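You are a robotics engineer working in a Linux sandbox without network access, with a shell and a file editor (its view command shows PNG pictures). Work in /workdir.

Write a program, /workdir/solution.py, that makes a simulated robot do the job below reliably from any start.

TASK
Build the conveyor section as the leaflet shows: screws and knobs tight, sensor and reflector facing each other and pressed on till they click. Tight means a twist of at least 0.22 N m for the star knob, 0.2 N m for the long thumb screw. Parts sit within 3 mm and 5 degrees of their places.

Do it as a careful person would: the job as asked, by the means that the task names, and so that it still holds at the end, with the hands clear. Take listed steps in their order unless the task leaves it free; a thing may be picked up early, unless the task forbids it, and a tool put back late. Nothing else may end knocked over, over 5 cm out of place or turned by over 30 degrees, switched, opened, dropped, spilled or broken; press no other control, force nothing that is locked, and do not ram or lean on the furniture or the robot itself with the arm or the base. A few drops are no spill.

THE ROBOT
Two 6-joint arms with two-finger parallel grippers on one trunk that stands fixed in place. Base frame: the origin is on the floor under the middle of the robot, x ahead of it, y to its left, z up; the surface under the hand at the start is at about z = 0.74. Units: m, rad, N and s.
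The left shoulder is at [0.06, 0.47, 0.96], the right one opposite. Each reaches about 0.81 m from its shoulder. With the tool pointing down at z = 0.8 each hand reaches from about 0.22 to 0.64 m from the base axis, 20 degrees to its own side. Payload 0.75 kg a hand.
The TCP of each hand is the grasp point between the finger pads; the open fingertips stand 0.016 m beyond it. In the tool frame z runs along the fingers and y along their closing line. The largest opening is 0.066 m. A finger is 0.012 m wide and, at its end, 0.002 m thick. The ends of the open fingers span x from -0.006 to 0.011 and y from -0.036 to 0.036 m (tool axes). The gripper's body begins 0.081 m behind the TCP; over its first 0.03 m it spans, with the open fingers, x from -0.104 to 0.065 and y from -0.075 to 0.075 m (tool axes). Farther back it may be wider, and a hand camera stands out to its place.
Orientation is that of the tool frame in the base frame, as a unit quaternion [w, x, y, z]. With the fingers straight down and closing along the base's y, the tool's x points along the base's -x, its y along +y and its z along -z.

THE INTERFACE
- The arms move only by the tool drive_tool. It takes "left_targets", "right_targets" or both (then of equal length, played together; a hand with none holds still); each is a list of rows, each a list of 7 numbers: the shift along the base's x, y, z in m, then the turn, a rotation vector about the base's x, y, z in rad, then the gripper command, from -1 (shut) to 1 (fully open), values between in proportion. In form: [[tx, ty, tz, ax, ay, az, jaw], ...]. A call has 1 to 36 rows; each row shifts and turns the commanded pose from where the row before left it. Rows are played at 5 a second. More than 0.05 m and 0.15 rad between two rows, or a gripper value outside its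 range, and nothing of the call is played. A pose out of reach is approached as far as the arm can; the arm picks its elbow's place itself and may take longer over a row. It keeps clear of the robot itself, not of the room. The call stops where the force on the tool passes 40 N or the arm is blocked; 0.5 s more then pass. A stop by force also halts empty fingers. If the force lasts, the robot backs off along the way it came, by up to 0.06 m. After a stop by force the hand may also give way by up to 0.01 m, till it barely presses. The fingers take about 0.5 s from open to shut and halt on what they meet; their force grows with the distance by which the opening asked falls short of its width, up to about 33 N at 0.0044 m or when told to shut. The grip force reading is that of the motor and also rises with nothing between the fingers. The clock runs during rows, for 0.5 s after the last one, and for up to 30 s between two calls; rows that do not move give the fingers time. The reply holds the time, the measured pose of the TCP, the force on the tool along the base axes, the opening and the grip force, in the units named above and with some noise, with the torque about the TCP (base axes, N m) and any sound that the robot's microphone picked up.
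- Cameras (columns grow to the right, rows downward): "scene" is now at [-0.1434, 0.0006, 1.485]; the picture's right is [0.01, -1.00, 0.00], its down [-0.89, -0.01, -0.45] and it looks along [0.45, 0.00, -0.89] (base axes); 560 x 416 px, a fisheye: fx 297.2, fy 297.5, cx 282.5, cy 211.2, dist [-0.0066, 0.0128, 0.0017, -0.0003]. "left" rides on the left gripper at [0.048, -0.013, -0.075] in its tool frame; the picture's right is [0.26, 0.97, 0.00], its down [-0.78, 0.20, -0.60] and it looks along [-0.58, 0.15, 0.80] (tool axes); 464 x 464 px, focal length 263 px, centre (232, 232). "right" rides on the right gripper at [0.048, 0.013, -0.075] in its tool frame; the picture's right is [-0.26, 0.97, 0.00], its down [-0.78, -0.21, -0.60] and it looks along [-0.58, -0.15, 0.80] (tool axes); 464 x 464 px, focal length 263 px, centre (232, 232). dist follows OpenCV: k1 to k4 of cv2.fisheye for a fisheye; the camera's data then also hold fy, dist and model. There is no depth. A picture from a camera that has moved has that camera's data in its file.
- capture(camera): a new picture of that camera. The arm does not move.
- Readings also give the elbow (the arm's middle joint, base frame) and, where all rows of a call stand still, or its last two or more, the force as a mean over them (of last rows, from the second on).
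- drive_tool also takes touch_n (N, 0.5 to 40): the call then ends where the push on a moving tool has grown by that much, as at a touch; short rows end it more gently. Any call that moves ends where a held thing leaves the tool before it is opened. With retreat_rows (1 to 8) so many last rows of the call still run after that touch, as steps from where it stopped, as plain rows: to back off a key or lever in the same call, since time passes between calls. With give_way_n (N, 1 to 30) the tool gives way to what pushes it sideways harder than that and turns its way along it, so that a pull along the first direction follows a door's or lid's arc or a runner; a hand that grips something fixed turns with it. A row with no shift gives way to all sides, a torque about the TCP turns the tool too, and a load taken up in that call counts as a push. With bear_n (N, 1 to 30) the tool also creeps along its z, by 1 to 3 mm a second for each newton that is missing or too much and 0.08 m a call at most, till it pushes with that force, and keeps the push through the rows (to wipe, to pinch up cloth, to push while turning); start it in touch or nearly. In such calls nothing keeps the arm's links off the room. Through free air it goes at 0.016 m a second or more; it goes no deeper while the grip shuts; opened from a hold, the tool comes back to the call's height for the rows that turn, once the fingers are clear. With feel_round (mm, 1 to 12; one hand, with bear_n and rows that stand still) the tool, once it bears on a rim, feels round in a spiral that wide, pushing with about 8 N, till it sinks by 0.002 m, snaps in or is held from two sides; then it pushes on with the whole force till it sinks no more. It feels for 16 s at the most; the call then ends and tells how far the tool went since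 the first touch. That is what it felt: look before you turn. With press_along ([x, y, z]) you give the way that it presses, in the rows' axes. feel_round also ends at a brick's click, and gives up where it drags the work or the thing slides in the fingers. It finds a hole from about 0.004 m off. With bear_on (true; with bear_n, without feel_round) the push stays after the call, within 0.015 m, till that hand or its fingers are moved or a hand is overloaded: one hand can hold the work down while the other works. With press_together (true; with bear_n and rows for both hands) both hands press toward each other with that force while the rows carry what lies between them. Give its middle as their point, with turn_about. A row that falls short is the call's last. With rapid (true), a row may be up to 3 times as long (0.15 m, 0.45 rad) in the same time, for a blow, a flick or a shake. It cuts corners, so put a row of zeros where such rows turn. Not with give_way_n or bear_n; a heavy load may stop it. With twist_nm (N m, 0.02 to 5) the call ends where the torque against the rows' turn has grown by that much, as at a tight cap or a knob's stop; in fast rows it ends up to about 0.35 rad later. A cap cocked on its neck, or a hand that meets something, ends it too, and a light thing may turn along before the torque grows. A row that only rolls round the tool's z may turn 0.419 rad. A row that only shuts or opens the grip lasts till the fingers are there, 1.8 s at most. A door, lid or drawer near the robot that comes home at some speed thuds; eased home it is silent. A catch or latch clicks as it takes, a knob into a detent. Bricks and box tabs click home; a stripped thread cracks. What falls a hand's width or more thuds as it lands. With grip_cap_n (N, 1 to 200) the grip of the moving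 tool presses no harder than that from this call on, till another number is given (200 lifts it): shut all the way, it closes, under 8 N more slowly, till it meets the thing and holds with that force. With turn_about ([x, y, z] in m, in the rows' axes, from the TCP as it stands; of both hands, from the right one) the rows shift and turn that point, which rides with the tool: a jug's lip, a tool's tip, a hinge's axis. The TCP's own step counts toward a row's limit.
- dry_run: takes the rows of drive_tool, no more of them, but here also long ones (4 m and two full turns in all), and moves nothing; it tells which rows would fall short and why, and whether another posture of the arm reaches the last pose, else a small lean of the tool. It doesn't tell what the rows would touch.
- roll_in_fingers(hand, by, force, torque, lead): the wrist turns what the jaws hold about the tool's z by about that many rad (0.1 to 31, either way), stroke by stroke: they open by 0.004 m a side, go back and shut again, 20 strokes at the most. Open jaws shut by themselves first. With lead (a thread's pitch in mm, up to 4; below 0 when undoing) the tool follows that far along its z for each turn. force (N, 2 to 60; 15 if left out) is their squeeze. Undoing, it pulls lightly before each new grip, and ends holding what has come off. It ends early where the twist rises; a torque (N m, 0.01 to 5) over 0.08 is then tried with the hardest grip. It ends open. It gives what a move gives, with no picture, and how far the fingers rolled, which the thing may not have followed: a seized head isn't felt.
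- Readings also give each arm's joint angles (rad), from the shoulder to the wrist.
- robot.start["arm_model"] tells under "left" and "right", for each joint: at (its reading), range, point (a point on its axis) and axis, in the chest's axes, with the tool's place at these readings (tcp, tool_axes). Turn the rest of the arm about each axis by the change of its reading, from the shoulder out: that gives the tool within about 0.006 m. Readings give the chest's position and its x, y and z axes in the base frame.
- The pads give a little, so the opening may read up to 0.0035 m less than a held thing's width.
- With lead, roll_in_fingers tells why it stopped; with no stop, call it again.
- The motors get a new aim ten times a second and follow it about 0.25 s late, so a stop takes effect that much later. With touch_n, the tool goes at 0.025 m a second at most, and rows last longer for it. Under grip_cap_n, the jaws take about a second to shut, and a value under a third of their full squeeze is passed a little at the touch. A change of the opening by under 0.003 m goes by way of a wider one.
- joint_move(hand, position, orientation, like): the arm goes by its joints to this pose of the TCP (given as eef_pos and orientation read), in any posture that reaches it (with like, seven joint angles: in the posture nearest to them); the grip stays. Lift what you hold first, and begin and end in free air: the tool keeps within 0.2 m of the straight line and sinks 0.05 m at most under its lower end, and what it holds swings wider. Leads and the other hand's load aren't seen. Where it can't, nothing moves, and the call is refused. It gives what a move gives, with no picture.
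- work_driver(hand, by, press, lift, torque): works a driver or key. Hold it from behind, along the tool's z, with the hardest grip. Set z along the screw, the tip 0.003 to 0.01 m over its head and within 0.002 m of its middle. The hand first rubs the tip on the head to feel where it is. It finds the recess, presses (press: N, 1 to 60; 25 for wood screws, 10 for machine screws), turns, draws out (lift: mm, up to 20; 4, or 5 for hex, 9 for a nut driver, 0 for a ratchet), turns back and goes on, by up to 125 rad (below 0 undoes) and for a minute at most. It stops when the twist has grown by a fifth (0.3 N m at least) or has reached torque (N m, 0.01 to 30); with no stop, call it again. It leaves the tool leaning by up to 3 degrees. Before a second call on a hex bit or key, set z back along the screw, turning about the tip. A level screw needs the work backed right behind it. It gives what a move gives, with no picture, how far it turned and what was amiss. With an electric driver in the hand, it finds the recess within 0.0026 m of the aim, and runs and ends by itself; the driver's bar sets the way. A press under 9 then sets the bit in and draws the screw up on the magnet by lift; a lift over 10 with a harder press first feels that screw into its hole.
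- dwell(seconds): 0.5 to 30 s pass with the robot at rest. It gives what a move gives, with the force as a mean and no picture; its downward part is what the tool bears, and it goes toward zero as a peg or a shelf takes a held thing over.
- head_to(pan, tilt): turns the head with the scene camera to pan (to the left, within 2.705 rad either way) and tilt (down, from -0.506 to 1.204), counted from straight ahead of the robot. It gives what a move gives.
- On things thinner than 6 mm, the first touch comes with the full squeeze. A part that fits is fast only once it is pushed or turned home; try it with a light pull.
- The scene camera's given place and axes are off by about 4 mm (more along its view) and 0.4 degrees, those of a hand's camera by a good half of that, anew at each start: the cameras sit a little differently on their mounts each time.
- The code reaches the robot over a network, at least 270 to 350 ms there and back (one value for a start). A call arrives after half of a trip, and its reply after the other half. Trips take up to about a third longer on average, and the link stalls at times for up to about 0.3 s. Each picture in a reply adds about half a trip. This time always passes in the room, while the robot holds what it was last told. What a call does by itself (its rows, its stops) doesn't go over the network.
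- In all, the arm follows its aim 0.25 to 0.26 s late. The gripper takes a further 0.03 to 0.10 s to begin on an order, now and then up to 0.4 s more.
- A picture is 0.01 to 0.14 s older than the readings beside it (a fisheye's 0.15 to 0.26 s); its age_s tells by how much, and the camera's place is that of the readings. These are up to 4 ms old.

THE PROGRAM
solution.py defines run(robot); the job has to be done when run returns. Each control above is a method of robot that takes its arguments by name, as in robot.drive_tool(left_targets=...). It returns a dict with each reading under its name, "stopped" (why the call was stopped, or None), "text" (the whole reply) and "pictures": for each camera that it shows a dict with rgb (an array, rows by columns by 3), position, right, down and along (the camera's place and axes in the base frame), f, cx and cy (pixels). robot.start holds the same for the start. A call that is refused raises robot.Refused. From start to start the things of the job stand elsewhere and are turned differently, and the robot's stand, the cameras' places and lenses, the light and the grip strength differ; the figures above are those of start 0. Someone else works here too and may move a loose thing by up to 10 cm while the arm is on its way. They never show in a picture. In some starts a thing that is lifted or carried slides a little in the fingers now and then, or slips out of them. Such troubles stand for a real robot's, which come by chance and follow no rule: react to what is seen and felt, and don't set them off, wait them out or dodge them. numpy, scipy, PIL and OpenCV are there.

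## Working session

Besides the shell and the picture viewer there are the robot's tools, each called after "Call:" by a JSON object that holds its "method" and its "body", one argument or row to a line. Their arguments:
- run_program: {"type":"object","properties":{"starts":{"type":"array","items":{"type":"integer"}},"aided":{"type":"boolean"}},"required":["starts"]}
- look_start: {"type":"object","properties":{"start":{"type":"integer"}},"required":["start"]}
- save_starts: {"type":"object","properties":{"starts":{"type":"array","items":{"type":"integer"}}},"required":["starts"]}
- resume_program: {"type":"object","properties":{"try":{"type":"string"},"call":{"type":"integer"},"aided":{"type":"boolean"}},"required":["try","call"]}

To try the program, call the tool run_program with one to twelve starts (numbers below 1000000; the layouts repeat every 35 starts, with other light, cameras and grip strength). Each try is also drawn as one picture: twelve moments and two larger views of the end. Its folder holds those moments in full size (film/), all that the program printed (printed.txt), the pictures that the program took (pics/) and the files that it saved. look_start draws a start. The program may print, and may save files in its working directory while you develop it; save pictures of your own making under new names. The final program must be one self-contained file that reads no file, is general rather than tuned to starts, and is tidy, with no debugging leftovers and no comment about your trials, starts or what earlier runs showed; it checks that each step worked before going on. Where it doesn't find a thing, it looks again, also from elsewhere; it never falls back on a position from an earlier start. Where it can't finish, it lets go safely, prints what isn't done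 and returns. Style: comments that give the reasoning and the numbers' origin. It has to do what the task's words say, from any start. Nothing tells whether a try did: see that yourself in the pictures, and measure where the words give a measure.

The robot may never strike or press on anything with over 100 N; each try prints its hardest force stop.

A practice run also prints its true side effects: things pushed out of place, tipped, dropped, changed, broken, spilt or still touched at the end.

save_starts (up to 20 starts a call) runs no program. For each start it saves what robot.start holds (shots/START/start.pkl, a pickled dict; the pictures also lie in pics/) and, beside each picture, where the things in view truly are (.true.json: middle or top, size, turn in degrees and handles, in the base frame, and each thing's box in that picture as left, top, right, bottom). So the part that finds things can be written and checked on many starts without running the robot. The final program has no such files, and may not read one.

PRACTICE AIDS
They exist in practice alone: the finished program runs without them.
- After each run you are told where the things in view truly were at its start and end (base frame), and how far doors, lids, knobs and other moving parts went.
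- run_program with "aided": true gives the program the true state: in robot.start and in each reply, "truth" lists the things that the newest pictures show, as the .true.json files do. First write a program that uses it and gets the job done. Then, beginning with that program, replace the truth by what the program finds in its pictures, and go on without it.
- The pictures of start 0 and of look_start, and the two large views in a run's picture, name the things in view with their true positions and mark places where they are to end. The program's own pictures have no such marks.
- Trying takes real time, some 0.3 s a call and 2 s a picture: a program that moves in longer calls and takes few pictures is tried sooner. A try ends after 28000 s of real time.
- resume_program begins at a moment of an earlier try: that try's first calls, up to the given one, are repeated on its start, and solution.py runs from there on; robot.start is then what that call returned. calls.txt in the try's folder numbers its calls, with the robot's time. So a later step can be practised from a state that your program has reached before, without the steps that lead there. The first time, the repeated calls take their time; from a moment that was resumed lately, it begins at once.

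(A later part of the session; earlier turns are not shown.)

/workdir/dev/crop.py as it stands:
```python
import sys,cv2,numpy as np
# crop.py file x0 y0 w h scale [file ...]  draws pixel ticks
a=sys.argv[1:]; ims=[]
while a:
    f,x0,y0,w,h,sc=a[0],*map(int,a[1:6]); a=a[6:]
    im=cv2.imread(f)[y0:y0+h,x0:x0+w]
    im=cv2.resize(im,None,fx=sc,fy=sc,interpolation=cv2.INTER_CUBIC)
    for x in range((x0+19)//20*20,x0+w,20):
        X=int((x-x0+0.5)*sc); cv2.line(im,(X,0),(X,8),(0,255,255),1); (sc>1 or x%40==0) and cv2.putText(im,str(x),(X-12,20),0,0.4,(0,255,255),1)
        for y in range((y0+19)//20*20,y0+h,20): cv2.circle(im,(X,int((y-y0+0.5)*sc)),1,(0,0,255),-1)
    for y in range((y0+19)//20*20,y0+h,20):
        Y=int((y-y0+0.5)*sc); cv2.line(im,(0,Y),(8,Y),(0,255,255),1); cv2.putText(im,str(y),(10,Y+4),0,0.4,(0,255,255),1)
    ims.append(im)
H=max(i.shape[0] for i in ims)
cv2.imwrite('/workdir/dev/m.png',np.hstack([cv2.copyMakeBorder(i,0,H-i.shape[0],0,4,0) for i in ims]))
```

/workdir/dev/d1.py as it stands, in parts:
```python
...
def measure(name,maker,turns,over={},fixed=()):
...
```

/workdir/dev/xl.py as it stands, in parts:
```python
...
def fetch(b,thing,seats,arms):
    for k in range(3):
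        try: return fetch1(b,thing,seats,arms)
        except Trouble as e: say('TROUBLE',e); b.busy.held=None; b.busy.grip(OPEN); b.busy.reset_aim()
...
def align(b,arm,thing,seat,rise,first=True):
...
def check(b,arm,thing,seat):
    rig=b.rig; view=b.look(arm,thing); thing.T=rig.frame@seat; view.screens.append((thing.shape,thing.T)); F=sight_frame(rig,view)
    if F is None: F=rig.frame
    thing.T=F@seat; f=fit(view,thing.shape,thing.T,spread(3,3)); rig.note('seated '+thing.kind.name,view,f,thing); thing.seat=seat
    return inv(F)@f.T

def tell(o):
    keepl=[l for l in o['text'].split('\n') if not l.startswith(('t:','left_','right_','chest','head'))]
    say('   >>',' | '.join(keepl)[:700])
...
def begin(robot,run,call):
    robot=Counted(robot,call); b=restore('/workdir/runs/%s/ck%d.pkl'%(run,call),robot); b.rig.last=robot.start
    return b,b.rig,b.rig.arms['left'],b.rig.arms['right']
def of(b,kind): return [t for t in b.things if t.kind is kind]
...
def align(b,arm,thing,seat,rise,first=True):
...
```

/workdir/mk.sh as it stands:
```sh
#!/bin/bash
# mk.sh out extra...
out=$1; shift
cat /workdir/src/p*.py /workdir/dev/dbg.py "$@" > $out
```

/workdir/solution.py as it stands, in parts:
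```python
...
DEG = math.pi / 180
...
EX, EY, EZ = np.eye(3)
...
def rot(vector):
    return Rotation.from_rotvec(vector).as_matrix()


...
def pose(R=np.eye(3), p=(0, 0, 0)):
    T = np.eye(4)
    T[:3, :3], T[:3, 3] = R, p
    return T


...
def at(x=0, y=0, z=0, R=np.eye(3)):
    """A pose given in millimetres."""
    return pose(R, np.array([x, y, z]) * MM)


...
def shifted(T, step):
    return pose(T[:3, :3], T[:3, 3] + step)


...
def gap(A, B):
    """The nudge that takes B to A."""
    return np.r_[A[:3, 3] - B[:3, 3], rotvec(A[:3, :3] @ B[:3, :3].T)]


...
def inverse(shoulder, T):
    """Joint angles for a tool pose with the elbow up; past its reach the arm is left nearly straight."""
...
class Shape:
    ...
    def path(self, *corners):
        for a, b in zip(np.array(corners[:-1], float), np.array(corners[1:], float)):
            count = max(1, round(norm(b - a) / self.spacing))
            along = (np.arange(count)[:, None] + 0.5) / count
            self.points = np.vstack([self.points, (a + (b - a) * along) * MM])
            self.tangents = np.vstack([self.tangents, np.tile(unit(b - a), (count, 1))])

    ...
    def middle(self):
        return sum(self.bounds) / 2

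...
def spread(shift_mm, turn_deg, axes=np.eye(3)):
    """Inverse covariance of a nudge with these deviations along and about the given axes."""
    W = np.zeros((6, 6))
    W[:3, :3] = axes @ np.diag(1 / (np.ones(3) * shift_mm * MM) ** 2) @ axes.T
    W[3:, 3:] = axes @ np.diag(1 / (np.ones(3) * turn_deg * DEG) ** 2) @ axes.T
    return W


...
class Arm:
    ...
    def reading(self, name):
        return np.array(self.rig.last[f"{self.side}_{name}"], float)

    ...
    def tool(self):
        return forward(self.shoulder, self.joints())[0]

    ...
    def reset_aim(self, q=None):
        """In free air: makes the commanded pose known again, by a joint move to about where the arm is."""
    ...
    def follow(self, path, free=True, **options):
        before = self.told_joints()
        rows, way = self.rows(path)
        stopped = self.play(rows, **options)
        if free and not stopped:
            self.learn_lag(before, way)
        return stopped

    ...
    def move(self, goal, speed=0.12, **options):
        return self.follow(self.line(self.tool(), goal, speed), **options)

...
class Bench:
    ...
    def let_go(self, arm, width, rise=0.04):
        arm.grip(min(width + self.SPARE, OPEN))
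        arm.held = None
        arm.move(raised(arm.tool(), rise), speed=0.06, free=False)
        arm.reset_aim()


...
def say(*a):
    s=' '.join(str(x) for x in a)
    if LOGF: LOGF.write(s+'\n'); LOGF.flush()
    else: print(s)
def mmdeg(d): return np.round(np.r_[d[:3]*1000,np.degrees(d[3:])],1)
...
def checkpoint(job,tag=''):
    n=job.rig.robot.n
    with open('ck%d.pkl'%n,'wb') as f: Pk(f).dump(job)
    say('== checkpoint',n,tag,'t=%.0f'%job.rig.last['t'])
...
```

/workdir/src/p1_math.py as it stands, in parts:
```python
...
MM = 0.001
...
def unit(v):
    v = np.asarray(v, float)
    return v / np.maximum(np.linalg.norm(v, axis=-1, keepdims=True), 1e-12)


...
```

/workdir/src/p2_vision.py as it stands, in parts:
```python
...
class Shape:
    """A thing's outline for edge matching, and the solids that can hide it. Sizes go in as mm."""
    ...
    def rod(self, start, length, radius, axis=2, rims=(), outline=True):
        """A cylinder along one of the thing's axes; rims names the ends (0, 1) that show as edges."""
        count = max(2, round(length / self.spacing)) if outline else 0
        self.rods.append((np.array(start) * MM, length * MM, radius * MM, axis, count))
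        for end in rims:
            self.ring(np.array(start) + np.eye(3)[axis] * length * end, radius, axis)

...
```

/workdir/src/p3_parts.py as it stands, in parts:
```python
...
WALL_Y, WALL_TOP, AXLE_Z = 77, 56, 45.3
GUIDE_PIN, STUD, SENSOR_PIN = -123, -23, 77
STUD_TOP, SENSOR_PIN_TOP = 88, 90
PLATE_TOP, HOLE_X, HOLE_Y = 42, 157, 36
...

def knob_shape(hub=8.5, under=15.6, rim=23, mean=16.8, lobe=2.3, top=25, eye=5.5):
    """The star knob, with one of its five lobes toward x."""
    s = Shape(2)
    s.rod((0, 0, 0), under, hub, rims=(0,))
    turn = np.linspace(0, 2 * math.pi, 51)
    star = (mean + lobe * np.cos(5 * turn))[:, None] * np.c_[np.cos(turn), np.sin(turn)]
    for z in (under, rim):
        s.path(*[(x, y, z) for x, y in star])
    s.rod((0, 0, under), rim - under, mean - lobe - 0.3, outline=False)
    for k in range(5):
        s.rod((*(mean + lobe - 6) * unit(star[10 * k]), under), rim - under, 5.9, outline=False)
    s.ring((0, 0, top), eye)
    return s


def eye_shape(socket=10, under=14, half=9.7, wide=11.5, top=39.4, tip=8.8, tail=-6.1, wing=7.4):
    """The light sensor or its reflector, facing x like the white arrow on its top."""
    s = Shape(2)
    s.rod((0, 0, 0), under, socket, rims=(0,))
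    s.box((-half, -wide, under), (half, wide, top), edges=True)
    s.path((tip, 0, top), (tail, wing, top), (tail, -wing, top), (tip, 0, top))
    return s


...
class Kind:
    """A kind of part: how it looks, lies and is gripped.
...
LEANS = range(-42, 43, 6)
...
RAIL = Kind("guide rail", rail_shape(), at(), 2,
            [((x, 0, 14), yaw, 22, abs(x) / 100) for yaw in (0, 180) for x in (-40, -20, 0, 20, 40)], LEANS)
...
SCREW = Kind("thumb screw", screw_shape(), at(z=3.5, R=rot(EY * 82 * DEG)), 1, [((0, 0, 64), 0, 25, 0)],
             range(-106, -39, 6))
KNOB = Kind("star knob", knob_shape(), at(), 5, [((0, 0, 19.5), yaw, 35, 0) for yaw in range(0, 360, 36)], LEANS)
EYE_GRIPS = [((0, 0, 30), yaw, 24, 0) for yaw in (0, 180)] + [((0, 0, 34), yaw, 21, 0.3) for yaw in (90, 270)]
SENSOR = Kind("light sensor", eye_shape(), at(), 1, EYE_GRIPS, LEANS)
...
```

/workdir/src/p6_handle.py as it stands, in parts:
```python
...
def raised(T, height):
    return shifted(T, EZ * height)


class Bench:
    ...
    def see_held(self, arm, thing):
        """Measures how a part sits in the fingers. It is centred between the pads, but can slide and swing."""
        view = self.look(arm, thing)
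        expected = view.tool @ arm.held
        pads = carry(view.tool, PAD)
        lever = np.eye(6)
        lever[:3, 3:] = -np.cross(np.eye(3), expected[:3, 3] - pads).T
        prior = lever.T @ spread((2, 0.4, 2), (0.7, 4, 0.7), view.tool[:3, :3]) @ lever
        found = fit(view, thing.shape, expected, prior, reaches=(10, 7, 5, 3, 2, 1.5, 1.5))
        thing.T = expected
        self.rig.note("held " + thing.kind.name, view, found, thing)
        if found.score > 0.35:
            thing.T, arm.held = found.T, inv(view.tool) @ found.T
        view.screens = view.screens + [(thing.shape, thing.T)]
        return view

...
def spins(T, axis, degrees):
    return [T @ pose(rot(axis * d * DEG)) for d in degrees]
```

Call:
{"method": "resume_program", "body": {
  "try": "018_start0",
  "call": 448
}}

```text
start 0: the program ran to its end; ended at 750 s after 7 calls; force stops 0; side effects: guide rail2 on the floor; picture: runs/020_start0/film.png
truly, at the start (base frame, m): conveyor frame middle [0.506, 0.044, 0.785], turned -96.0 degrees; short steel roller middle [0.325, 0.304, 0.762], turned -67.0 degrees; short steel roller middle [0.371, 0.324, 0.762], turned -67.0 degrees; short steel roller middle [0.417, 0.344, 0.762], turned -67.0 degrees; short steel roller middle [0.462, 0.364, 0.762], turned -67.0 degrees; short steel roller middle [0.694, 0.317, 0.754], turned 123.0 degrees; short steel roller middle [0.554, 0.404, 0.762], turned -67.0 degrees; guide rail middle [0.298, 0.031, 0.751], turned 94.0 degrees; guide rail middle [0.368, 0.058, 0.751], turned -90.0 degrees; end stop middle [0.541, -0.259, 0.762], turned -83.0 degrees; star knob middle [0.361, -0.209, 0.752], turned -5.0 degrees; star knob middle [0.422, -0.508, 0.752], turned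 144.0 degrees; long thumb screw middle [0.29, -0.29, 0.749], turned 13.0 degrees; long thumb screw middle [0.351, -0.382, 0.749], turned -19.0 degrees; light sensor middle [0.294, -0.438, 0.76], turned -78.0 degrees; reflector middle [0.553, -0.386, 0.76], turned 31.0 degrees
truly, at the end (base frame, m): conveyor frame middle [0.361, 0.045, 0.785], turned -81.0 degrees; short steel roller middle [0.375, -0.056, 0.786], turned 8.0 degrees; short steel roller middle [0.37, 0.319, 0.762], turned -70.0 degrees; short steel roller middle [0.417, 0.336, 0.762], turned -70.0 degrees; short steel roller middle [0.464, 0.354, 0.762], turned -71.0 degrees; short steel roller middle [0.369, -0.007, 0.786], turned -172.0 degrees; short steel roller middle [0.568, 0.359, 0.761], turned -71.0 degrees; guide rail middle [0.516, 0.45, 0.756], turned 177.0 degrees; guide rail middle [0.13, 0.333, 0.011], turned 163.0 degrees; end stop middle [0.383, -0.104, 0.804], turned -83.0 degrees; star knob middle [0.362, 0.109, 0.752], turned 15.0 degrees; star knob middle [0.422, -0.508, 0.752], turned 144.0 degrees; long thumb screw middle [0.349, -0.116, 0.817], turned -124.0 degrees; light sensor middle [0.294, -0.438, 0.76], turned -78.0 degrees; reflector middle [0.553, -0.386, 0.76], turned 31.0 degrees; roller cradle middle [0.442, 0.343, 0.746], turned -71.0 degrees
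```

```bash
cd /workdir; cat runs/0{19,20}_start0/log.txt | grep -v -E " p[0-9]+ frame" | sed 's/  */ /g' | cut -c1-300
```

```text
671.8 at [ 1.4 -1.7 37.4] tilt [-0.1 -0. ] yaw 0.04 [-0.9 -0.2 1.1]
672.9 at [ 2.8 -0.9 33.6] tilt [-0.4 -0.2] yaw 0.05 [-0.2 0.6 3.2]
 >> left joints allow a turn about the tool's z of: [2.618, -3.316] | the left tool went since the first touch: [0.002, 0.0042, -0.0003]
689.9 at [-1.1 1.8 33. ] tilt [-0.1 0.1] yaw -1.09 [-4.7 4.4 6.1]
 689.9 p1 held guide rail left score 0.76 n 152 [-0. -0.1 0.4 -1.3 -0.1 -0. ]
689.9 at [-1. 1.7 33.4] tilt [-1.4 0.2] yaw -1.13 [-4.7 4.4 6.1]
 >> left joints allow a turn about the tool's z of: [2.618, -3.316] | the left tool went since the first touch: [-0.0043, 0.0004, -0.031] | stopped in row 2 (left hand): it sank and bears again, or is held from two sides; the commanded pose is now the measured one
701.2 at [-2.2 -2. 2.8] tilt [-0.8 -1.2] yaw 0.54 [ 1.4 -2.2 2. ]
 701.2 p2 held guide rail left score 0.83 n 147 [ 0.1 0.4 -0.2 1.2 0. 0.3]
701.2 at [-2.6 -1.9 2.5] tilt [ 0.4 -1.3] yaw 0.79 [ 1.4 -2.2 2. ]
702.8 at [-2.7 -1.8 2.5] tilt [ 0.4 -1.3] yaw 0.72 [ 0.3 -0.7 -1.9]
 705.2 p4 seated guide rail left score 0.92 n 176 [-1.7 1.4 2.6 0.6 -1.2 0.3]
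== checkpoint 418 t=705
726.7 at [-0. 2. 3.2] tilt [-0.1 0.3] yaw 108.06 [-1.5 -4. -0.9]
727.9 at [-0.6 2.2 1.9] tilt [0.1 0.5] yaw 108.06 [-4.2 -8.8 5.8]
 >> right joints allow a turn about the tool's z of: [2.967, -3.142] | the right tool went since the first touch: [0.0, -0.0002, -0.0002]
745.0 at [-1. 2.6 1.8] tilt [ 0.9 -0.3] yaw 106.64 [4.4 3. 6.9]
 745.0 p1 held star knob right score 0.63 n 84 [-1. -1.7 0.4 -2. 1.2 -0.1]
745.0 at [0.5 1.4 2.1] tilt [-1. 1.2] yaw 106.58 [4.4 3. 6.9]
746.6 at [0.5 1.1 2.2] tilt [-1. 1.2] yaw 106.62 [ 1.7 3.7 -0.3]
 749.1 p3 seated star knob right score 0.10 n 97 [ 0.5 0.2 -1. -0.3 1.1 -0.5]
== checkpoint 455 t=749
```

```bash
cd /workdir; python3 dev/crop.py runs/018_start0/v/022.jpg 340 150 300 300 1 runs/018_start0/v/023.jpg 340 180 260 260 2 runs/018_start0/v/024.jpg 340 160 260 280 2
```

```text
(no output)
```

View /workdir/dev/m.png

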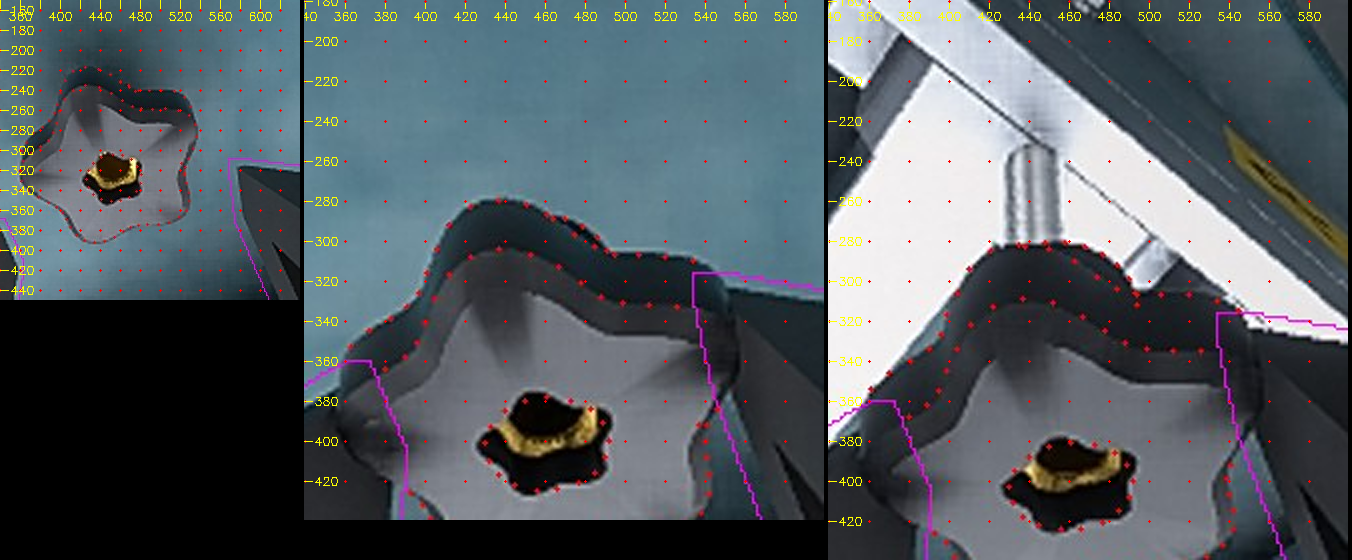

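```bash
cd /workdir; cat dev/d1.py | cut -c1-260
```

```text
import inspect,sys
D=pickle.load(open('dev/c6.pkl','rb'))
def rest(name,t,yaw=None):
    c=t['centre']; y=t['yaw']*DEG if yaw is None else yaw
    if name=='short steel roller': return flat(c[0],c[1],y,c[2])
    if name=='long thumb screw': T=flat(c[0],c[1],y,c[2])@pose(rot(EY*82*DEG)); return T@at(0,0,-35.5)
    if name=='end stop': return flat(c[0],c[1],y)@at(9,0,0)
    return flat(c[0],c[1],y)
def vis(v,shape,T):
    eye=carry(inv(T),v.T[:3,3]); P,Dn=shape.outline(eye); k=np.flatnonzero(v.sees(v.pixels(carry(T,P)))); k=k[~shape.hides(P[k],eye)]; return k,eye
def measure(name,maker,turns,over={},fixed=()):
    par={k:p.default+0.013*(i+1)*0.3 for i,(k,p) in enumerate(inspect.signature(maker).parameters.items())}; par.update(over); ks=[k for k in par if k not in fixed]
    V=[];T=[];T0=[]
    for d in D:
        if d['what'] in name:
            v=unkeep(d); sh=maker(**par); R0=rest(d['what'],d['truth']); pr=spread((8,8,0.3 if 'screw' not in name[0] else 2),(0.2,0.2,10) if 'screw' not in name[0] else 3)
            f=max([fit(v,sh,X,pr) for X in search(v,sh,R0,0.012,np.array(turns)*DEG,6)],key=lambda f:f.score); V.append(v); T.append(f.T); T0.append(f.T); Z=R0[2,3]
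            0 and print('   %.2f'%f.score,mmdeg(gap(f.T,R0)),d['truth']['yaw'],end='' if len(V)%2 else '\n')
    for L in (4,3,3,2,2,1.5,1.5,1.5):
        n=len(ks); N=n+6*len(V); H=np.zeros((N,N)); b=np.zeros(N); sh=maker(**par); shs=[maker(**{**par,k:par[k]+1e-4}) for k in ks]; sc=[]
        for i,v in enumerate(V):
            k,eye=vis(v,sh,T[i]); P,Dn=sh.outline(eye); P=carry(T[i],P[k]); x=v.pixels(P); nn=v.normals(P,Dn[k]@T[i][:3,:3].T); off,w=v.match(x,nn,L); sc.append(np.mean(w*np.exp(-.5*(off/.8)**2))); w=w/(1+(off/(0.4*L))**2)
            J=np.stack([((v.pixels(P+1e-5*e)-x)*nn).sum(1)/1e-5 for e in np.eye(3)],1); J=np.c_[J,np.cross(P-T[i][:3,3],J)]
            Jp=np.stack([((v.pixels(carry(T[i],s2.outline(eye)[0][k]))-x)*nn).sum(1)/1e-4 for s2 in shs],1); J=np.c_[Jp,J]
            ix=np.r_[0:n,n+6*i:n+6*i+6]; H[np.ix_(ix,ix)]+=(J.T*w)@J; b[ix]+=(J.T*w)@off
            ix=ix[n:]; H[np.ix_(ix,ix)]+=pr; e=gap(T0[i],T[i]); e[2]+=Z-T0[i][2,3] if 'screw' not in name[0] else 0; b[ix]+=pr@e
        H[:n,:n]+=np.eye(n)*0.3; dx=np.linalg.solve(H,b)
        for j,k in enumerate(ks): par[k]+=dx[j]
        T=[nudged(T[i],dx[n+6*i:n+6*i+6]) for i in range(len(V))]
    print(name,{k:round(float(x),1) for k,x in par.items()},np.round(sc,2)); ims=[]
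    print([mmdeg(gap(T[i],pose()))[2]-740 for i in range(len(V))][:6],[round(math.degrees(math.acos(t[2,2])),1) for t in T][:6])
    for i in ([0,2,3,5] if len(V)<12 else [0,2,4,8]):
        c=np.round(V[i].pixels(carry(T[i],maker(**par).points)).mean(0)).astype(int); r=int(np.ptp(V[i].pixels(carry(T[i],maker(**par).points)),axis=0).max()*0.6); k=max(1,round(130/r))
        im=cv2.copyMakeBorder(draw(V[i],[(maker(**par),T[i])],k,False),400*k,400*k,400*k,400*k,0)[(c[1]+400-r)*k:(c[1]+400+r)*k,(c[0]+400-r)*k:(c[0]+400+r)*k]; ims.append(cv2.resize(im,(250,250),interpolation=cv2.INTER_AREA))
    return np.hstack(ims+[])
if __name__=='__main__':
  out=[measure(['short steel roller'],roller_shape,[-3,0,3],dict(half=61.01,axle=3.6),fixed=('radius','end')),
     measure(['end stop'],stop_shape,[-3,0,3],dict(front=-22.01,wall=-14.02,back=14.03,base=8.01,pad=-26.02,low=12.02,high=38.03,side=52.03),fixed=('top',)),
     measure(['long thumb screw'],screw_shape,np.arange(0,360,6),dict(thread=15.3,neck=57.1),fixed=('length',)),measure(['light sensor','reflector'],eye_shape,[90,270],dict(socket=9.02,under=13.02,wide=11.6,half=9.7,top=39.8,tip=8.7,tail=-6.2,wing=7.5))]
  measure(['star knob'],knob_shape,np.arange(0,72,8),dict(hub=7.5,under=15.5,rim=23.5,mean=16.3,lobe=2.2),fixed=('top',))
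  cv2.imwrite('dev/m.png',np.vstack(out))
```

```bash
cd /workdir; cat > dev/d2.py <<'E'
exec(open('dev/d1.py').read().split("if __name__")[0])
def knob2(hub=8.5, under=15.6, rim=22.6, mean=16.8, lobe=2.3, top=25.0, face=0.88, eye=0.31):
    s = Shape(2)
    s.rod((0, 0, 0), under, hub, rims=(0,))
    turn = np.linspace(0, 2 * math.pi, 51)
    star = (mean + lobe * np.cos(5 * turn))[:, None] * np.c_[np.cos(turn), np.sin(turn)]
    for size, z, every in ((1, under,1), (1, rim,1), (face, top,1), (eye, top,2)):
        P=np.c_[star*size,0*turn+z][::every]
        s.points=np.vstack([s.points,(P[1:]+P[:-1])/2*MM]); s.tangents=np.vstack([s.tangents,unit(P[1:]-P[:-1])])
    s.rod((0, 0, under), rim - under, mean - lobe - 0.3, outline=False)
    s.rod((0, 0, rim), top - rim, (mean - lobe)*face - 0.3, outline=False)
    for k in range(5):
        s.rod((*(mean + lobe - 6) * unit(star[10 * k]), under), rim - under, 5.9, outline=False)
        s.rod((*(mean + lobe - 6) *face* unit(star[10 * k]), rim), top - rim, 5.0, outline=False)
    return s
cv2.imwrite('dev/m.png',measure(['star knob'],knob2,np.arange(0,72,8),dict(face=0.88,eye=0.31),fixed=()))
print([ (t['name'],t['size']) for t in __import__('json').load(open('shots/0/pics/000_scene.true.json'))][6:] if 1 else 0)
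E
cat src/p*.py dev/dbg.py dev/d2.py > /tmp/t.py; python3 /tmp/t.py 2>&1 | tail
```

```text
['star knob'] {'hub': 10.1, 'under': 13.5, 'rim': 21.0, 'mean': 17.2, 'lobe': 2.4, 'top': 23.2, 'face': 0.9, 'eye': 0.3} [0.66 0.69 0.72 0.51 0.52 0.61]
[np.float64(0.10000000000002274), np.float64(0.10000000000002274), np.float64(0.0), np.float64(0.0), np.float64(-0.10000000000002274), np.float64(-0.10000000000002274)] [0.0, 0.0, 0.0, 0.0, 0.0, 0.0]
Traceback (most recent call last):
  File "/tmp/t.py", line 1208, in <module>
    print([ (t['name'],t['size']) for t in __import__('json').load(open('shots/0/pics/000_scene.true.json'))][6:] if 1 else 0)
             ~^^^^^^^^
TypeError: string indices must be integers, not 'str'
```

```bash
cd /workdir; python3 - <<'E'
import json
d=json.load(open('shots/0/pics/000_scene.true.json')); k=[k for k in d if isinstance(d[k],list)][0]
seen=set()
for t in d[k]:
    if t['name'] not in seen: seen.add(t['name']); print({a:b for a,b in t.items() if a not in('box',)})
E
```

```text
{'name': 'conveyor frame', 'centre': [0.506, 0.044, 0.785], 'size': [0.346, 0.176, 0.09], 'yaw': -96.0, 'tilt': 0, 'foot_top_z': [0.74, 0.83]}
{'name': 'short steel roller', 'centre': [0.325, 0.304, 0.762], 'size': [0.156, 0.028, 0.028], 'yaw': -67.0, 'tilt': 3, 'foot_top_z': [0.747, 0.777]}
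{'name': 'guide rail', 'centre': [0.298, 0.031, 0.751], 'size': [0.292, 0.022, 0.022], 'yaw': 94.0, 'tilt': 0, 'foot_top_z': [0.74, 0.762]}
{'name': 'end stop', 'centre': [0.541, -0.259, 0.762], 'size': [0.04, 0.112, 0.044], 'yaw': -83.0, 'tilt': 0, 'foot_top_z': [0.74, 0.784]}
{'name': 'star knob', 'centre': [0.361, -0.209, 0.752], 'size': [0.036, 0.036, 0.025], 'yaw': -5.0, 'tilt': 0, 'foot_top_z': [0.74, 0.765]}
{'name': 'long thumb screw', 'centre': [0.29, -0.29, 0.749], 'size': [0.026, 0.026, 0.071], 'yaw': 13.0, 'tilt': 82, 'foot_top_z': [0.729, 0.77]}
{'name': 'light sensor', 'centre': [0.294, -0.438, 0.76], 'size': [0.024, 0.02, 0.04], 'yaw': -78.0, 'tilt': 0, 'foot_top_z': [0.74, 0.78]}
{'name': 'reflector', 'centre': [0.553, -0.386, 0.76], 'size': [0.024, 0.02, 0.04], 'yaw': 31.0, 'tilt': 0, 'foot_top_z': [0.74, 0.78]}
```

View /workdir/dev/m.png

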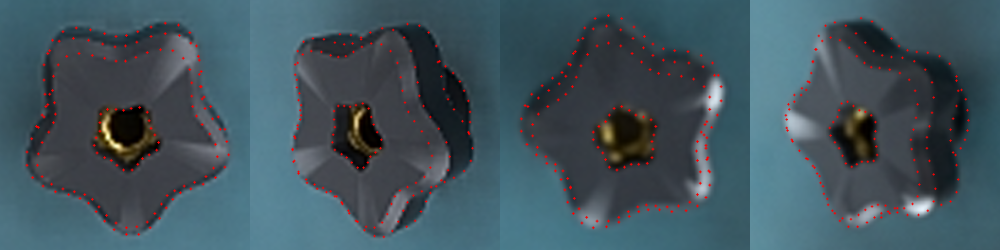

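```bash
cd /workdir; sed -i "s/fixed=()))/fixed=('top',)))/; \$d" dev/d2.py; sed -i "s/{k:round(float(x),1)/{k:round(float(x),2)/" dev/d1.py; cat src/p*.py dev/dbg.py dev/d2.py > /tmp/t.py; python3 /tmp/t.py 2>&1 | head -1
```

```text
['star knob'] {'hub': 8.7, 'under': 15.44, 'rim': 22.84, 'mean': 16.96, 'lobe': 2.36, 'top': 25.02, 'face': 0.88, 'eye': 0.32} [0.66 0.69 0.72 0.52 0.52 0.61]
```

```bash
cd /workdir; python3 - <<'E'
s=open('src/p3_parts.py').read()
a=s.index('def knob_shape'); b=s.index('def eye_shape')
s=s[:a]+'''def knob_shape(hub=8.7, under=15.4, rim=22.8, top=25, mean=16.96, lobe=2.36, face=0.88, recess=0.32):
    """The star knob, with one of its five lobes toward x. Its top face and recess are smaller stars."""
    s = Shape(3)
    s.rod((0, 0, 0), under, hub, rims=(0,))
    turn = np.linspace(0, 2 * math.pi, 51)
    star = (mean + lobe * np.cos(5 * turn))[:, None] * np.c_[np.cos(turn), np.sin(turn)]
    for outline, z in ((star, under), (star, rim), (star * face, top), (star[::2] * recess, top)):
        s.path(*[(x, y, z) for x, y in outline])
    for size, low, high in ((1, under, rim), (face, rim, top)):
        s.rod((0, 0, low), high - low, size * (mean - lobe) - 0.3, outline=False)
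        for tip in star[:50:10]:
            s.rod((*size * (tip - 6 * unit(tip)), low), high - low, size * 5.8, outline=False)
    return s


'''+s[b:]
open('src/p3_parts.py','w').write(s)
s=open('src/p6_handle.py').read()
s=s.replace("spread((2, 0.4, 2), (0.7, 4, 0.7), view.tool[:3, :3])","spread((1, 0.5, 0.4), (0.3, 0.5, 1), view.tool[:3, :3])")
open('src/p6_handle.py','w').write(s)
E
cat > dev/x5.py <<'E'
def run(robot):
    b,rig,L,R=begin(robot,'017_start0',362); rig.robot.n=361; of(b,SCREW)[0].seat=at(HOLE_X,-HOLE_Y,41)
    thing=of(b,KNOB)[0]
    arm,seat,width=fetch(b,thing,spins(at(STUD,-WALL_Y,STUD_TOP),EZ,range(0,360,12)),[R]); goal=align(b,arm,thing,seat,0.005); checkpoint(b,'knob over')
    def where(): 
        X=gap(arm.tool()@arm.held,goal@arm.held); say('%.1f'%rig.last['t'],' at',mmdeg(X),arm.reading('wrist_force')); return X
    bias=np.zeros(3); aimed=[(0,0)]*5+[(r*math.cos(a),r*math.sin(a)) for r,n in ((1.3,6),(2.5,9)) for a in np.arange(n)*2*math.pi/n]
    res=[]
    for p in aimed:
        G=shifted(goal,np.r_[np.array(p)*MM+bias[:2],0])
        arm.follow([inverse(arm.shoulder,raised(G,z*MM)) for z in (5,5,2.5,0,-3,-6)],free=False); X=where()
        bias[:2]+=0.4*(np.array(p)*MM-X[:2]); res.append(X)
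    checkpoint(b,'pecked')
E
./mk.sh solution.py dev/xl.py dev/x5.py
```

```text
(no output)
```

Call:
{"method": "resume_program", "body": {
  "try": "017_start0",
  "call": 361
}}

```text
start 0: the program ran to its end; ended at 666 s after 35 calls; force stops 0; side effects: star knob1 is still touched; picture: runs/021_start0/film.png
truly, at the start (base frame, m): conveyor frame middle [0.506, 0.044, 0.785], turned -96.0 degrees; short steel roller middle [0.325, 0.304, 0.762], turned -67.0 degrees; short steel roller middle [0.371, 0.324, 0.762], turned -67.0 degrees; short steel roller middle [0.417, 0.344, 0.762], turned -67.0 degrees; short steel roller middle [0.462, 0.364, 0.762], turned -67.0 degrees; short steel roller middle [0.694, 0.317, 0.754], turned 123.0 degrees; short steel roller middle [0.554, 0.404, 0.762], turned -67.0 degrees; guide rail middle [0.298, 0.031, 0.751], turned 94.0 degrees; guide rail middle [0.368, 0.058, 0.751], turned -90.0 degrees; end stop middle [0.541, -0.259, 0.762], turned -83.0 degrees; star knob middle [0.361, -0.209, 0.752], turned -5.0 degrees; star knob middle [0.422, -0.508, 0.752], turned 144.0 degrees; long thumb screw middle [0.29, -0.29, 0.749], turned 13.0 degrees; long thumb screw middle [0.351, -0.382, 0.749], turned -19.0 degrees; light sensor middle [0.294, -0.438, 0.76], turned -78.0 degrees; reflector middle [0.553, -0.386, 0.76], turned 31.0 degrees
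truly, at the end (base frame, m): conveyor frame middle [0.361, 0.044, 0.785], turned -81.0 degrees; short steel roller middle [0.376, -0.057, 0.786], turned 8.0 degrees; short steel roller middle [0.371, 0.324, 0.762], turned -67.0 degrees; short steel roller middle [0.417, 0.344, 0.762], turned -67.0 degrees; short steel roller middle [0.462, 0.364, 0.762], turned -67.0 degrees; short steel roller middle [0.369, -0.007, 0.786], turned -172.0 degrees; short steel roller middle [0.554, 0.404, 0.762], turned -67.0 degrees; guide rail middle [0.45, 0.56, 0.751], turned -180.0 degrees; guide rail middle [0.45, 0.62, 0.751], turned 0.0 degrees; end stop middle [0.383, -0.105, 0.804], turned -83.0 degrees; star knob middle [0.286, 0.056, 0.84], turned -4.0 degrees; long thumb screw middle [0.349, -0.116, 0.817], turned -126.0 degrees; light sensor middle [0.294, -0.438, 0.76], turned -78.0 degrees; reflector middle [0.553, -0.386, 0.76], turned 31.0 degrees; roller cradle middle [0.44, 0.354, 0.746], turned -67.0 degrees
```

```bash
cd /workdir; cat runs/021_start0/log.txt | sed 's/  */ /g' | cut -c1-300
```

```text
 605.2 p1 star knob right score 0.60 n 151 [ -2.7 -1.6 0.3 0. -0. -17.9]
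plan star knob (np.float64(0.25), 'right') cpu 0.4
 609.7 p2 star knob right score 0.71 n 155 [-0.7 -0.2 0.6 0.1 -0. -0.4]
 grip 34.4 of 35.0 [ 0. -0.4 0.4 -0.2 -0.2 0.2] [-1.2 -0.3 -0. -0.2 0.2 0. ]
 616.5 p3 held star knob right score 0.72 n 123 [-1. -0.9 -0.3 -0.1 0. -0. ]
 621.1 p4 held star knob right score 0.24 n 115 [ 0.1 0.5 0.3 0.1 0.1 -0.3]
 621.1 p5 frame right score 0.75 n 349 [0.9 0.6 0.9 0.2 0.1 0.1]
 align [ 3.3 -0.3 -6.2 0.4 -0.1 -0.1] lean 12
 623.8 p6 held star knob right score 0.24 n 115 [ 0.2 0.8 0.3 0.1 0.1 -0.3]
 623.8 p7 frame right score 0.75 n 358 [0.7 0.4 0.8 0.3 0.1 0.1]
 align [-0.8 0.8 -6.3 -0. -0.1 0.1] lean 12
== checkpoint 376 knob over t=626
627.6 at [-1.2 -0.4 -1.4 -0.1 0.2 0. ] [ 0.8 -2.1 12. ]
629.6 at [-1. -0.3 -1.4 -0.1 0.2 0.3] [-1.9 -2.1 12. ]
631.7 at [-1.2 -0.4 -1.3 -0.3 0.2 0. ] [-2. -2.2 11.5]
633.7 at [2.3 1.2 0.3 0.4 0.1 0.2] [-1.5 -1.3 9. ]
635.7 at [-1.4 0.1 -1.1 -0.1 0.2 0.1] [-0.2 -2.3 10.8]
637.8 at [ 3.4 1.5 0.2 0.6 -0.2 0.1] [-0.3 -0.3 9.5]
639.8 at [-1.2 -0.4 -1.1 -0.2 0.1 0.3] [-1.7 -4.1 11. ]
641.9 at [-1. -0.3 -1.1 -0.1 0.1 0. ] [-1.7 -4.7 9.1]
643.9 at [-1.1 -0.2 -1.1 0.1 0. 0.1] [-0.2 -1. 12. ]
645.9 at [-1.4 -1. -1.1 -0.1 0.3 0.4] [-3.1 -2.9 9.4]
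648.0 at [ 4. -0.3 0.4 0.6 -0.2 0. ] [-0.4 0. 8.7]
650.0 at [ 3.2 1.1 0.4 0.6 -0.4 0.1] [ 1.3 0.3 10.6]
652.0 at [ 0.6 3.2 0.5 0.7 0.1 -0.1] [-0.8 -3.8 8.8]
654.1 at [ 1.5 2.2 0.5 0.4 -0.2 -0. ] [ 0.7 -0.8 11.2]
656.1 at [-0.3 2.7 0.5 0.7 -0.3 0.1] [ 0.3 -1.7 8.7]
658.2 at [-1.9 -0.8 -0.9 0.2 0.1 0. ] [-0.2 -0.9 11.8]
660.2 at [-1.9 -0.3 -0.9 0.6 -0.1 0.1] [ 1.1 0.4 11.5]
662.2 at [-2.5 -2.2 0.3 0.3 -0.2 0.1] [-1.9 -2.6 9.1]
664.3 at [ 1.8 -4.2 0.9 0.4 0.2 0.1] [-2.6 -4.7 9.9]
666.3 at [ 2.1 -1.3 1.1 0.4 -0.3 0.4] [ 0.6 -1.3 11.1]
== checkpoint 396 pecked t=666
```

```bash
cd /workdir; python3 dev/crop.py runs/021_start0/v/003.jpg 340 200 260 260 2 runs/021_start0/v/004.jpg 340 200 260 260 2; grep -A12 -E "^#(36[89]|37[0-6]) " runs/021_start0/replies.txt | grep -E "^#|right_gripper_w" | tr '\n' ' '; grep right_gripper_w runs/021_start0/replies.txt | cut -d' ' -f2 | tr '\n' ' '
```

```text
#368 drive_tool {'right_targets': 1} #369 drive_tool {'right_targets': 5} #371 drive_tool {'right_targets': 16} #373 drive_tool {'right_targets': 1} #374 drive_tool {'right_targets': 1} #376 drive_tool {'right_targets': 1} 0.0659 0.047 0.047 0.047 0.0344 0.0344 0.0323 0.0323 0.0323 0.0323 0.0324 0.0324 0.0324 0.0324 0.0324 0.0324 0.0323 0.0323 0.0324 0.0324 0.0324 0.0324 0.0324 0.0324 0.0324 0.0324 0.0324 0.0324 0.0324 0.0324 
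```

View /workdir/dev/m.png

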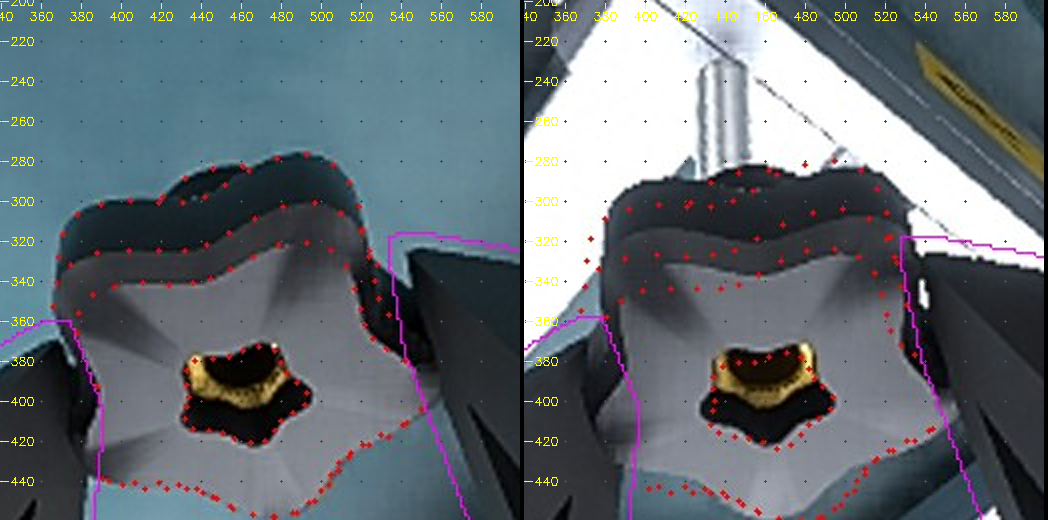

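```bash
cd /workdir; python3 - <<'E'
s=open('src/p3_parts.py').read()
s=s.replace('''KNOB = Kind("star knob", knob_shape(), at(), 5, [((0, 0, 19.5), yaw, 35, 0) for yaw in range(0, 360, 36)], LEANS)''',
'''# The knob sits still with one pad on a lobe and the other in the valley across from it, 2.2 mm off its middle.
KNOB = Kind("star knob", knob_shape(), at(), 5,
            [(rot(EZ * lobe * DEG) @ (2.2, 0, 19.5), lobe + side, 33.5, 0)
             for lobe in range(0, 360, 72) for side in (-90, 90)], LEANS)''')
open('src/p3_parts.py','w').write(s)
E
cat >> dev/xl.py <<'E'
def peck(b,arm,goal,entry,rim_first=False):
    g=np.arange(-4,4.1,0.25)*MM; P=np.stack(np.meshgrid(g,g),-1).reshape(-1,2); odds=np.exp(-0.5*(P**2).sum(1)/(1.2*MM)**2); bias=np.zeros(2); rim=None
    for k in range(20):
        aim=np.array([0.0035,0]) if rim_first and k==0 else P[np.argmax(odds)]
        G=shifted(goal,np.r_[aim+bias,entry])
        arm.follow([inverse(arm.shoulder,raised(G,z*MM)) for z in (4,4,2,0,-2.5,-5)],free=False); e=gap(arm.tool(),goal); bias+=0.4*(aim-e[:2])
        say('   peck',k,aim*1000,mmdeg(e),arm.reading('wrist_force'))
        if e[2]<entry-0.0035 or (rim is not None and e[2]<rim-0.001): return shifted(goal,np.r_[e[:2],0])
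        rim=e[2]; odds*=1-0.85*np.exp(-0.5*((P-e[:2])**2).sum(1)/(0.7*MM)**2)
E
cat > dev/x5.py <<'E'
def run(robot):
    b,rig,L,R=begin(robot,'017_start0',362); rig.robot.n=361; of(b,SCREW)[0].seat=at(HOLE_X,-HOLE_Y,41)
    thing=of(b,RAIL)[0]
    arm,seat,width=fetch(b,thing,spins(at(STUD,-WALL_Y,WALL_TOP),EZ,(0,180)),[L]); goal=align(b,arm,thing,seat,0.037)
    goal=peck(b,arm,goal,0.034); arm.move(raised(goal,-0.003),0.03,free=False); say(mmdeg(gap(arm.tool(),goal))); assert gap(arm.tool(),goal)[2]<0.003
    arm.reset_aim(); b.let_go(arm,width); X=check(b,arm,thing,seat); checkpoint(b,'rail on')
    thing=of(b,SENSOR)[0]
    arm,seat,width=fetch(b,thing,[at(SENSOR_PIN,-WALL_Y,78,rot(EZ*90*DEG))],[R]); goal=align(b,arm,thing,seat,0.015); checkpoint(b,'sensor over')
    goal=peck(b,arm,goal,0.012)
    for z in (3,0,-4,-8,-12,-16,-20):
        st=arm.follow([inverse(arm.shoulder,raised(goal,z*MM))],free=False); say(z,mmdeg(gap(arm.tool(),goal)),arm.reading('wrist_force'),st,[k for k in rig.last if not k.startswith(('left','right'))]); tell(rig.last)
        if 'click' in rig.last['text']: break
    arm.reset_aim(); T=arm.tool(); arm.follow([inverse(arm.shoulder,raised(T,0.004))],free=False); say('pull',mmdeg(gap(arm.tool(),T)),arm.reading('wrist_force')); tell(rig.last)
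    arm.reset_aim(); b.let_go(arm,width); X=check(b,arm,thing,seat); checkpoint(b,'sensor on')
    thing=of(b,KNOB)[0]; seats=[at(STUD+k,-WALL_Y,78)@s for k in (-50,) for s in spins(pose(),EZ,range(0,360,12))]
    arm,seat,width=fetch(b,thing,seats,[R]); goal=align(b,arm,thing,seat,0.012); arm.move(raised(goal,-0.003),0.03,free=False); arm.reset_aim(); b.let_go(arm,width); X=check(b,arm,thing,seat); checkpoint(b,'knob handed')
E
./mk.sh solution.py dev/xl.py dev/x5.py
```

```text
(no output)
```

Call:
{"method": "resume_program", "body": {
  "try": "017_start0",
  "call": 361
}}

```text
start 0: the program ran to its end; ended at 730 s after 86 calls; force stops 0; side effects: none; picture: runs/022_start0/film.png
truly, at the start (base frame, m): conveyor frame middle [0.506, 0.044, 0.785], turned -96.0 degrees; short steel roller middle [0.325, 0.304, 0.762], turned -67.0 degrees; short steel roller middle [0.371, 0.324, 0.762], turned -67.0 degrees; short steel roller middle [0.417, 0.344, 0.762], turned -67.0 degrees; short steel roller middle [0.462, 0.364, 0.762], turned -67.0 degrees; short steel roller middle [0.694, 0.317, 0.754], turned 123.0 degrees; short steel roller middle [0.554, 0.404, 0.762], turned -67.0 degrees; guide rail middle [0.298, 0.031, 0.751], turned 94.0 degrees; guide rail middle [0.368, 0.058, 0.751], turned -90.0 degrees; end stop middle [0.541, -0.259, 0.762], turned -83.0 degrees; star knob middle [0.361, -0.209, 0.752], turned -5.0 degrees; star knob middle [0.422, -0.508, 0.752], turned 144.0 degrees; long thumb screw middle [0.29, -0.29, 0.749], turned 13.0 degrees; long thumb screw middle [0.351, -0.382, 0.749], turned -19.0 degrees; light sensor middle [0.294, -0.438, 0.76], turned -78.0 degrees; reflector middle [0.553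, -0.386, 0.76], turned 31.0 degrees
truly, at the end (base frame, m): conveyor frame middle [0.362, 0.045, 0.785], turned -82.0 degrees; short steel roller middle [0.376, -0.056, 0.786], turned 8.0 degrees; short steel roller middle [0.371, 0.324, 0.762], turned -67.0 degrees; short steel roller middle [0.417, 0.344, 0.762], turned -67.0 degrees; short steel roller middle [0.462, 0.364, 0.762], turned -67.0 degrees; short steel roller middle [0.37, -0.007, 0.786], turned -172.0 degrees; short steel roller middle [0.554, 0.404, 0.762], turned -67.0 degrees; guide rail middle [0.283, 0.056, 0.807], turned 98.0 degrees; guide rail middle [0.45, 0.62, 0.751], turned 0.0 degrees; end stop middle [0.383, -0.104, 0.804], turned -83.0 degrees; star knob middle [0.275, 0.109, 0.83], turned 33.0 degrees; star knob middle [0.422, -0.508, 0.752], turned 144.0 degrees; long thumb screw middle [0.349, -0.116, 0.817], turned -126.0 degrees; long thumb screw middle [0.42, -0.106, 0.809], turned -140.0 degrees; light sensor middle [0.297, -0.043, 0.839], turned -81.0 degrees; reflector middle [0.553, -0.386, 0.76], turned 31.0 degrees
```

```bash
cd /workdir; cat runs/022_start0/log.txt | grep -v -E " p[0-9]+ frame" | sed 's/  */ /g; s/right joints allow[^]]*]//' | cut -c1-260
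```

```text
 612.3 p1 guide rail left score 0.77 n 222 [-0.7 -0.5 -0.1 0.1 0. 0. ]
plan guide rail (np.float64(0.01), 'left') cpu 0.1
 616.1 p2 guide rail left score 0.93 n 182 [-0.5 -0.2 -0.1 0.2 0.1 0. ]
 grip 21.7 of 22.0 [-0.7 0.2 -0.5 0.1 0.3 -0. ] [-0.1 -0.1 -0.3 -0. 0. 0.1]
 625.9 p3 held guide rail left score 0.77 n 157 [ 0.2 -0.3 -0.1 0.1 -0.2 -0.1]
 631.7 p4 held guide rail left score 0.71 n 158 [ 0.1 -0. -0.1 -0. 0.1 -0. ]
 align [ 0.1 -1.7 -39.6 0. -0. 0.1] lean 1
 634.6 p6 held guide rail left score 0.71 n 158 [ 0.1 -0. -0.1 -0. 0. 0. ]
 align [ 0.1 -0.6 -38.3 -0.2 -0. 0. ] lean 1
 peck 0 [0. 0.] [-0.4 0.3 30.4 -0.1 0.1 0.1] [0. 0.9 5.4]
[ 0.5 -0. 0.1 -0.1 -0.1 -0.1]
 647.3 p9 seated guide rail left score 0.90 n 174 [ 0.2 1.1 1.9 0.2 -1.1 0.1]
== checkpoint 389 rail on t=647
 656.8 p10 light sensor right score 0.61 n 138 [-5.2 -0.9 -0.2 0.1 -0. 90.1]
plan light sensor (np.float64(0.05), 'right') cpu 0.1
 660.2 p11 light sensor right score 0.54 n 139 [-0.5 1. -0.2 -0. -0.1 -1.2]
 grip 22.8 of 24.0 [ 0.4 0.6 -0.2 0.1 -0. 0.2] [-0.5 -0.1 -0.1 -0. 0.1 0. ]
 668.9 p12 held light sensor right score 0.61 n 89 [-0.6 0.1 -0.2 0.1 -0.2 -0.2]
 673.9 p13 held light sensor right score 0.70 n 89 [ 0.1 0.1 -0.2 0.1 -0.2 -0.5]
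 align [ 3.2 0.1 -17.4 -0.2 0. 0.5] lean 0
 676.6 p15 held light sensor right score 0.70 n 89 [ 0.2 -0. -0.1 0.1 -0.2 -0.2]
 align [ -0.7 0.5 -16.9 -0. 0.2 0.2] lean 1
== checkpoint 408 sensor over t=679
 peck 0 [0. 0.] [-0.1 -0.6 7.1 -0. 0.2 0. ] [0.5 1.4 0.9]
3 [ 0.1 -0.3 2.5 -0.1 0.2 0. ] [0.6 0.6 1.3] None ['stopped', 'text', 't', 'chest position', 'chest axes', 'head pan, tilt', 'pictures']
 >> 
0 [-0.2 -0.5 0.7 -0.1 0.1 0. ] [-0.1 -2.1 1.9] None ['stopped', 'text', 't', 'chest position', 'chest axes', 'head pan, tilt', 'heard', 'pictures']
 >>  | heard: snap
-4 [-0.2 -0.5 0.5 -0.1 0.1 0. ] [-0.4 -0.6 11.9] None ['stopped', 'text', 't', 'chest position', 'chest axes', 'head pan, tilt', 'pictures']
 >> 
-8 [-0.3 -0.5 0.5 0. 0.1 0. ] [-2.2 -3.6 16.4] None ['stopped', 'text', 't', 'chest position', 'chest axes', 'head pan, tilt', 'pictures']
 >> 
-12 [-0.4 -0.4 0.4 0.1 -0.1 0.1] [-3.7 -4.9 20.3] None ['stopped', 'text', 't', 'chest position', 'chest axes', 'head pan, tilt', 'pictures']
 >> 
-16 [-0.5 -0.5 0.4 0.3 -0.1 0.1] [-3.7 -7.1 24.2] None ['stopped', 'text', 't', 'chest position', 'chest axes', 'head pan, tilt', 'pictures']
 >> 
-20 [-0.4 -0.4 0.3 0.4 -0.2 0.1] [-4.7 -9.4 29.1] None ['stopped', 'text', 't', 'chest position', 'chest axes', 'head pan, tilt', 'pictures']
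 >> 
pull [ 0.2 0.4 5.9 0.2 -0.1 -0. ] [ 1.7 2.5 -2.4]
 >>  | heard: pop
 696.0 p18 seated light sensor right score 0.79 n 138 [ 0.6 -0.3 1.8 0.6 -0.7 1.4]
== checkpoint 423 sensor on t=696
 699.5 p19 star knob right score 0.61 n 151 [-2.8 -1.5 0.3 0. -0. 53.6]
plan star knob (np.float64(0.56), 'right') cpu 0.3
 703.9 p20 star knob right score 0.74 n 150 [-1.2 -0.2 0.1 0. 0. 0.1]
 grip 34.2 of 33.5 [ 0.6 -0.4 0.8 -0.2 0.1 0.1] [ 0.2 0. -0.2 0. -0.1 -0.1]
 712.2 p21 held star knob right score 0.32 n 127 [-0.7 0.8 -0.3 0.1 0.1 -0.4]
 717.2 p22 held star knob right score 0.28 n 127 [-0.9 0. -0.2 0. 0.2 -0.4]
 align [ 2.8 1.3 -13.4 0.4 -0.3 -0.1] lean 18
 719.9 p24 held star knob right score 0.28 n 127 [-0.9 -0. -0.3 0. 0.2 -0.4]
 align [ -1.3 -1.3 -17.3 -0.4 0.2 -0.1] lean 18
 729.8 p27 seated star knob right score 0.80 n 149 [-0.5 1.8 2.2 -0. 0.4 0.7]
== checkpoint 447 knob handed t=730
```

```bash
cd /workdir; python3 dev/crop.py runs/022_start0/v/020.jpg 300 180 340 260 1 runs/022_start0/v/021.jpg 340 220 260 260 2; grep right_gripper_w runs/022_start0/replies.txt | cut -d' ' -f2 | tail -22| tr '\n' ' '
```

```text
0.0228 0.0357 0.0357 0.0357 0.0658 0.0459 0.0459 0.0459 0.0459 0.0459 0.0342 0.0342 0.0342 0.0342 0.0342 0.0342 0.0342 0.0342 0.0342 0.0451 0.0451 0.0451 
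```

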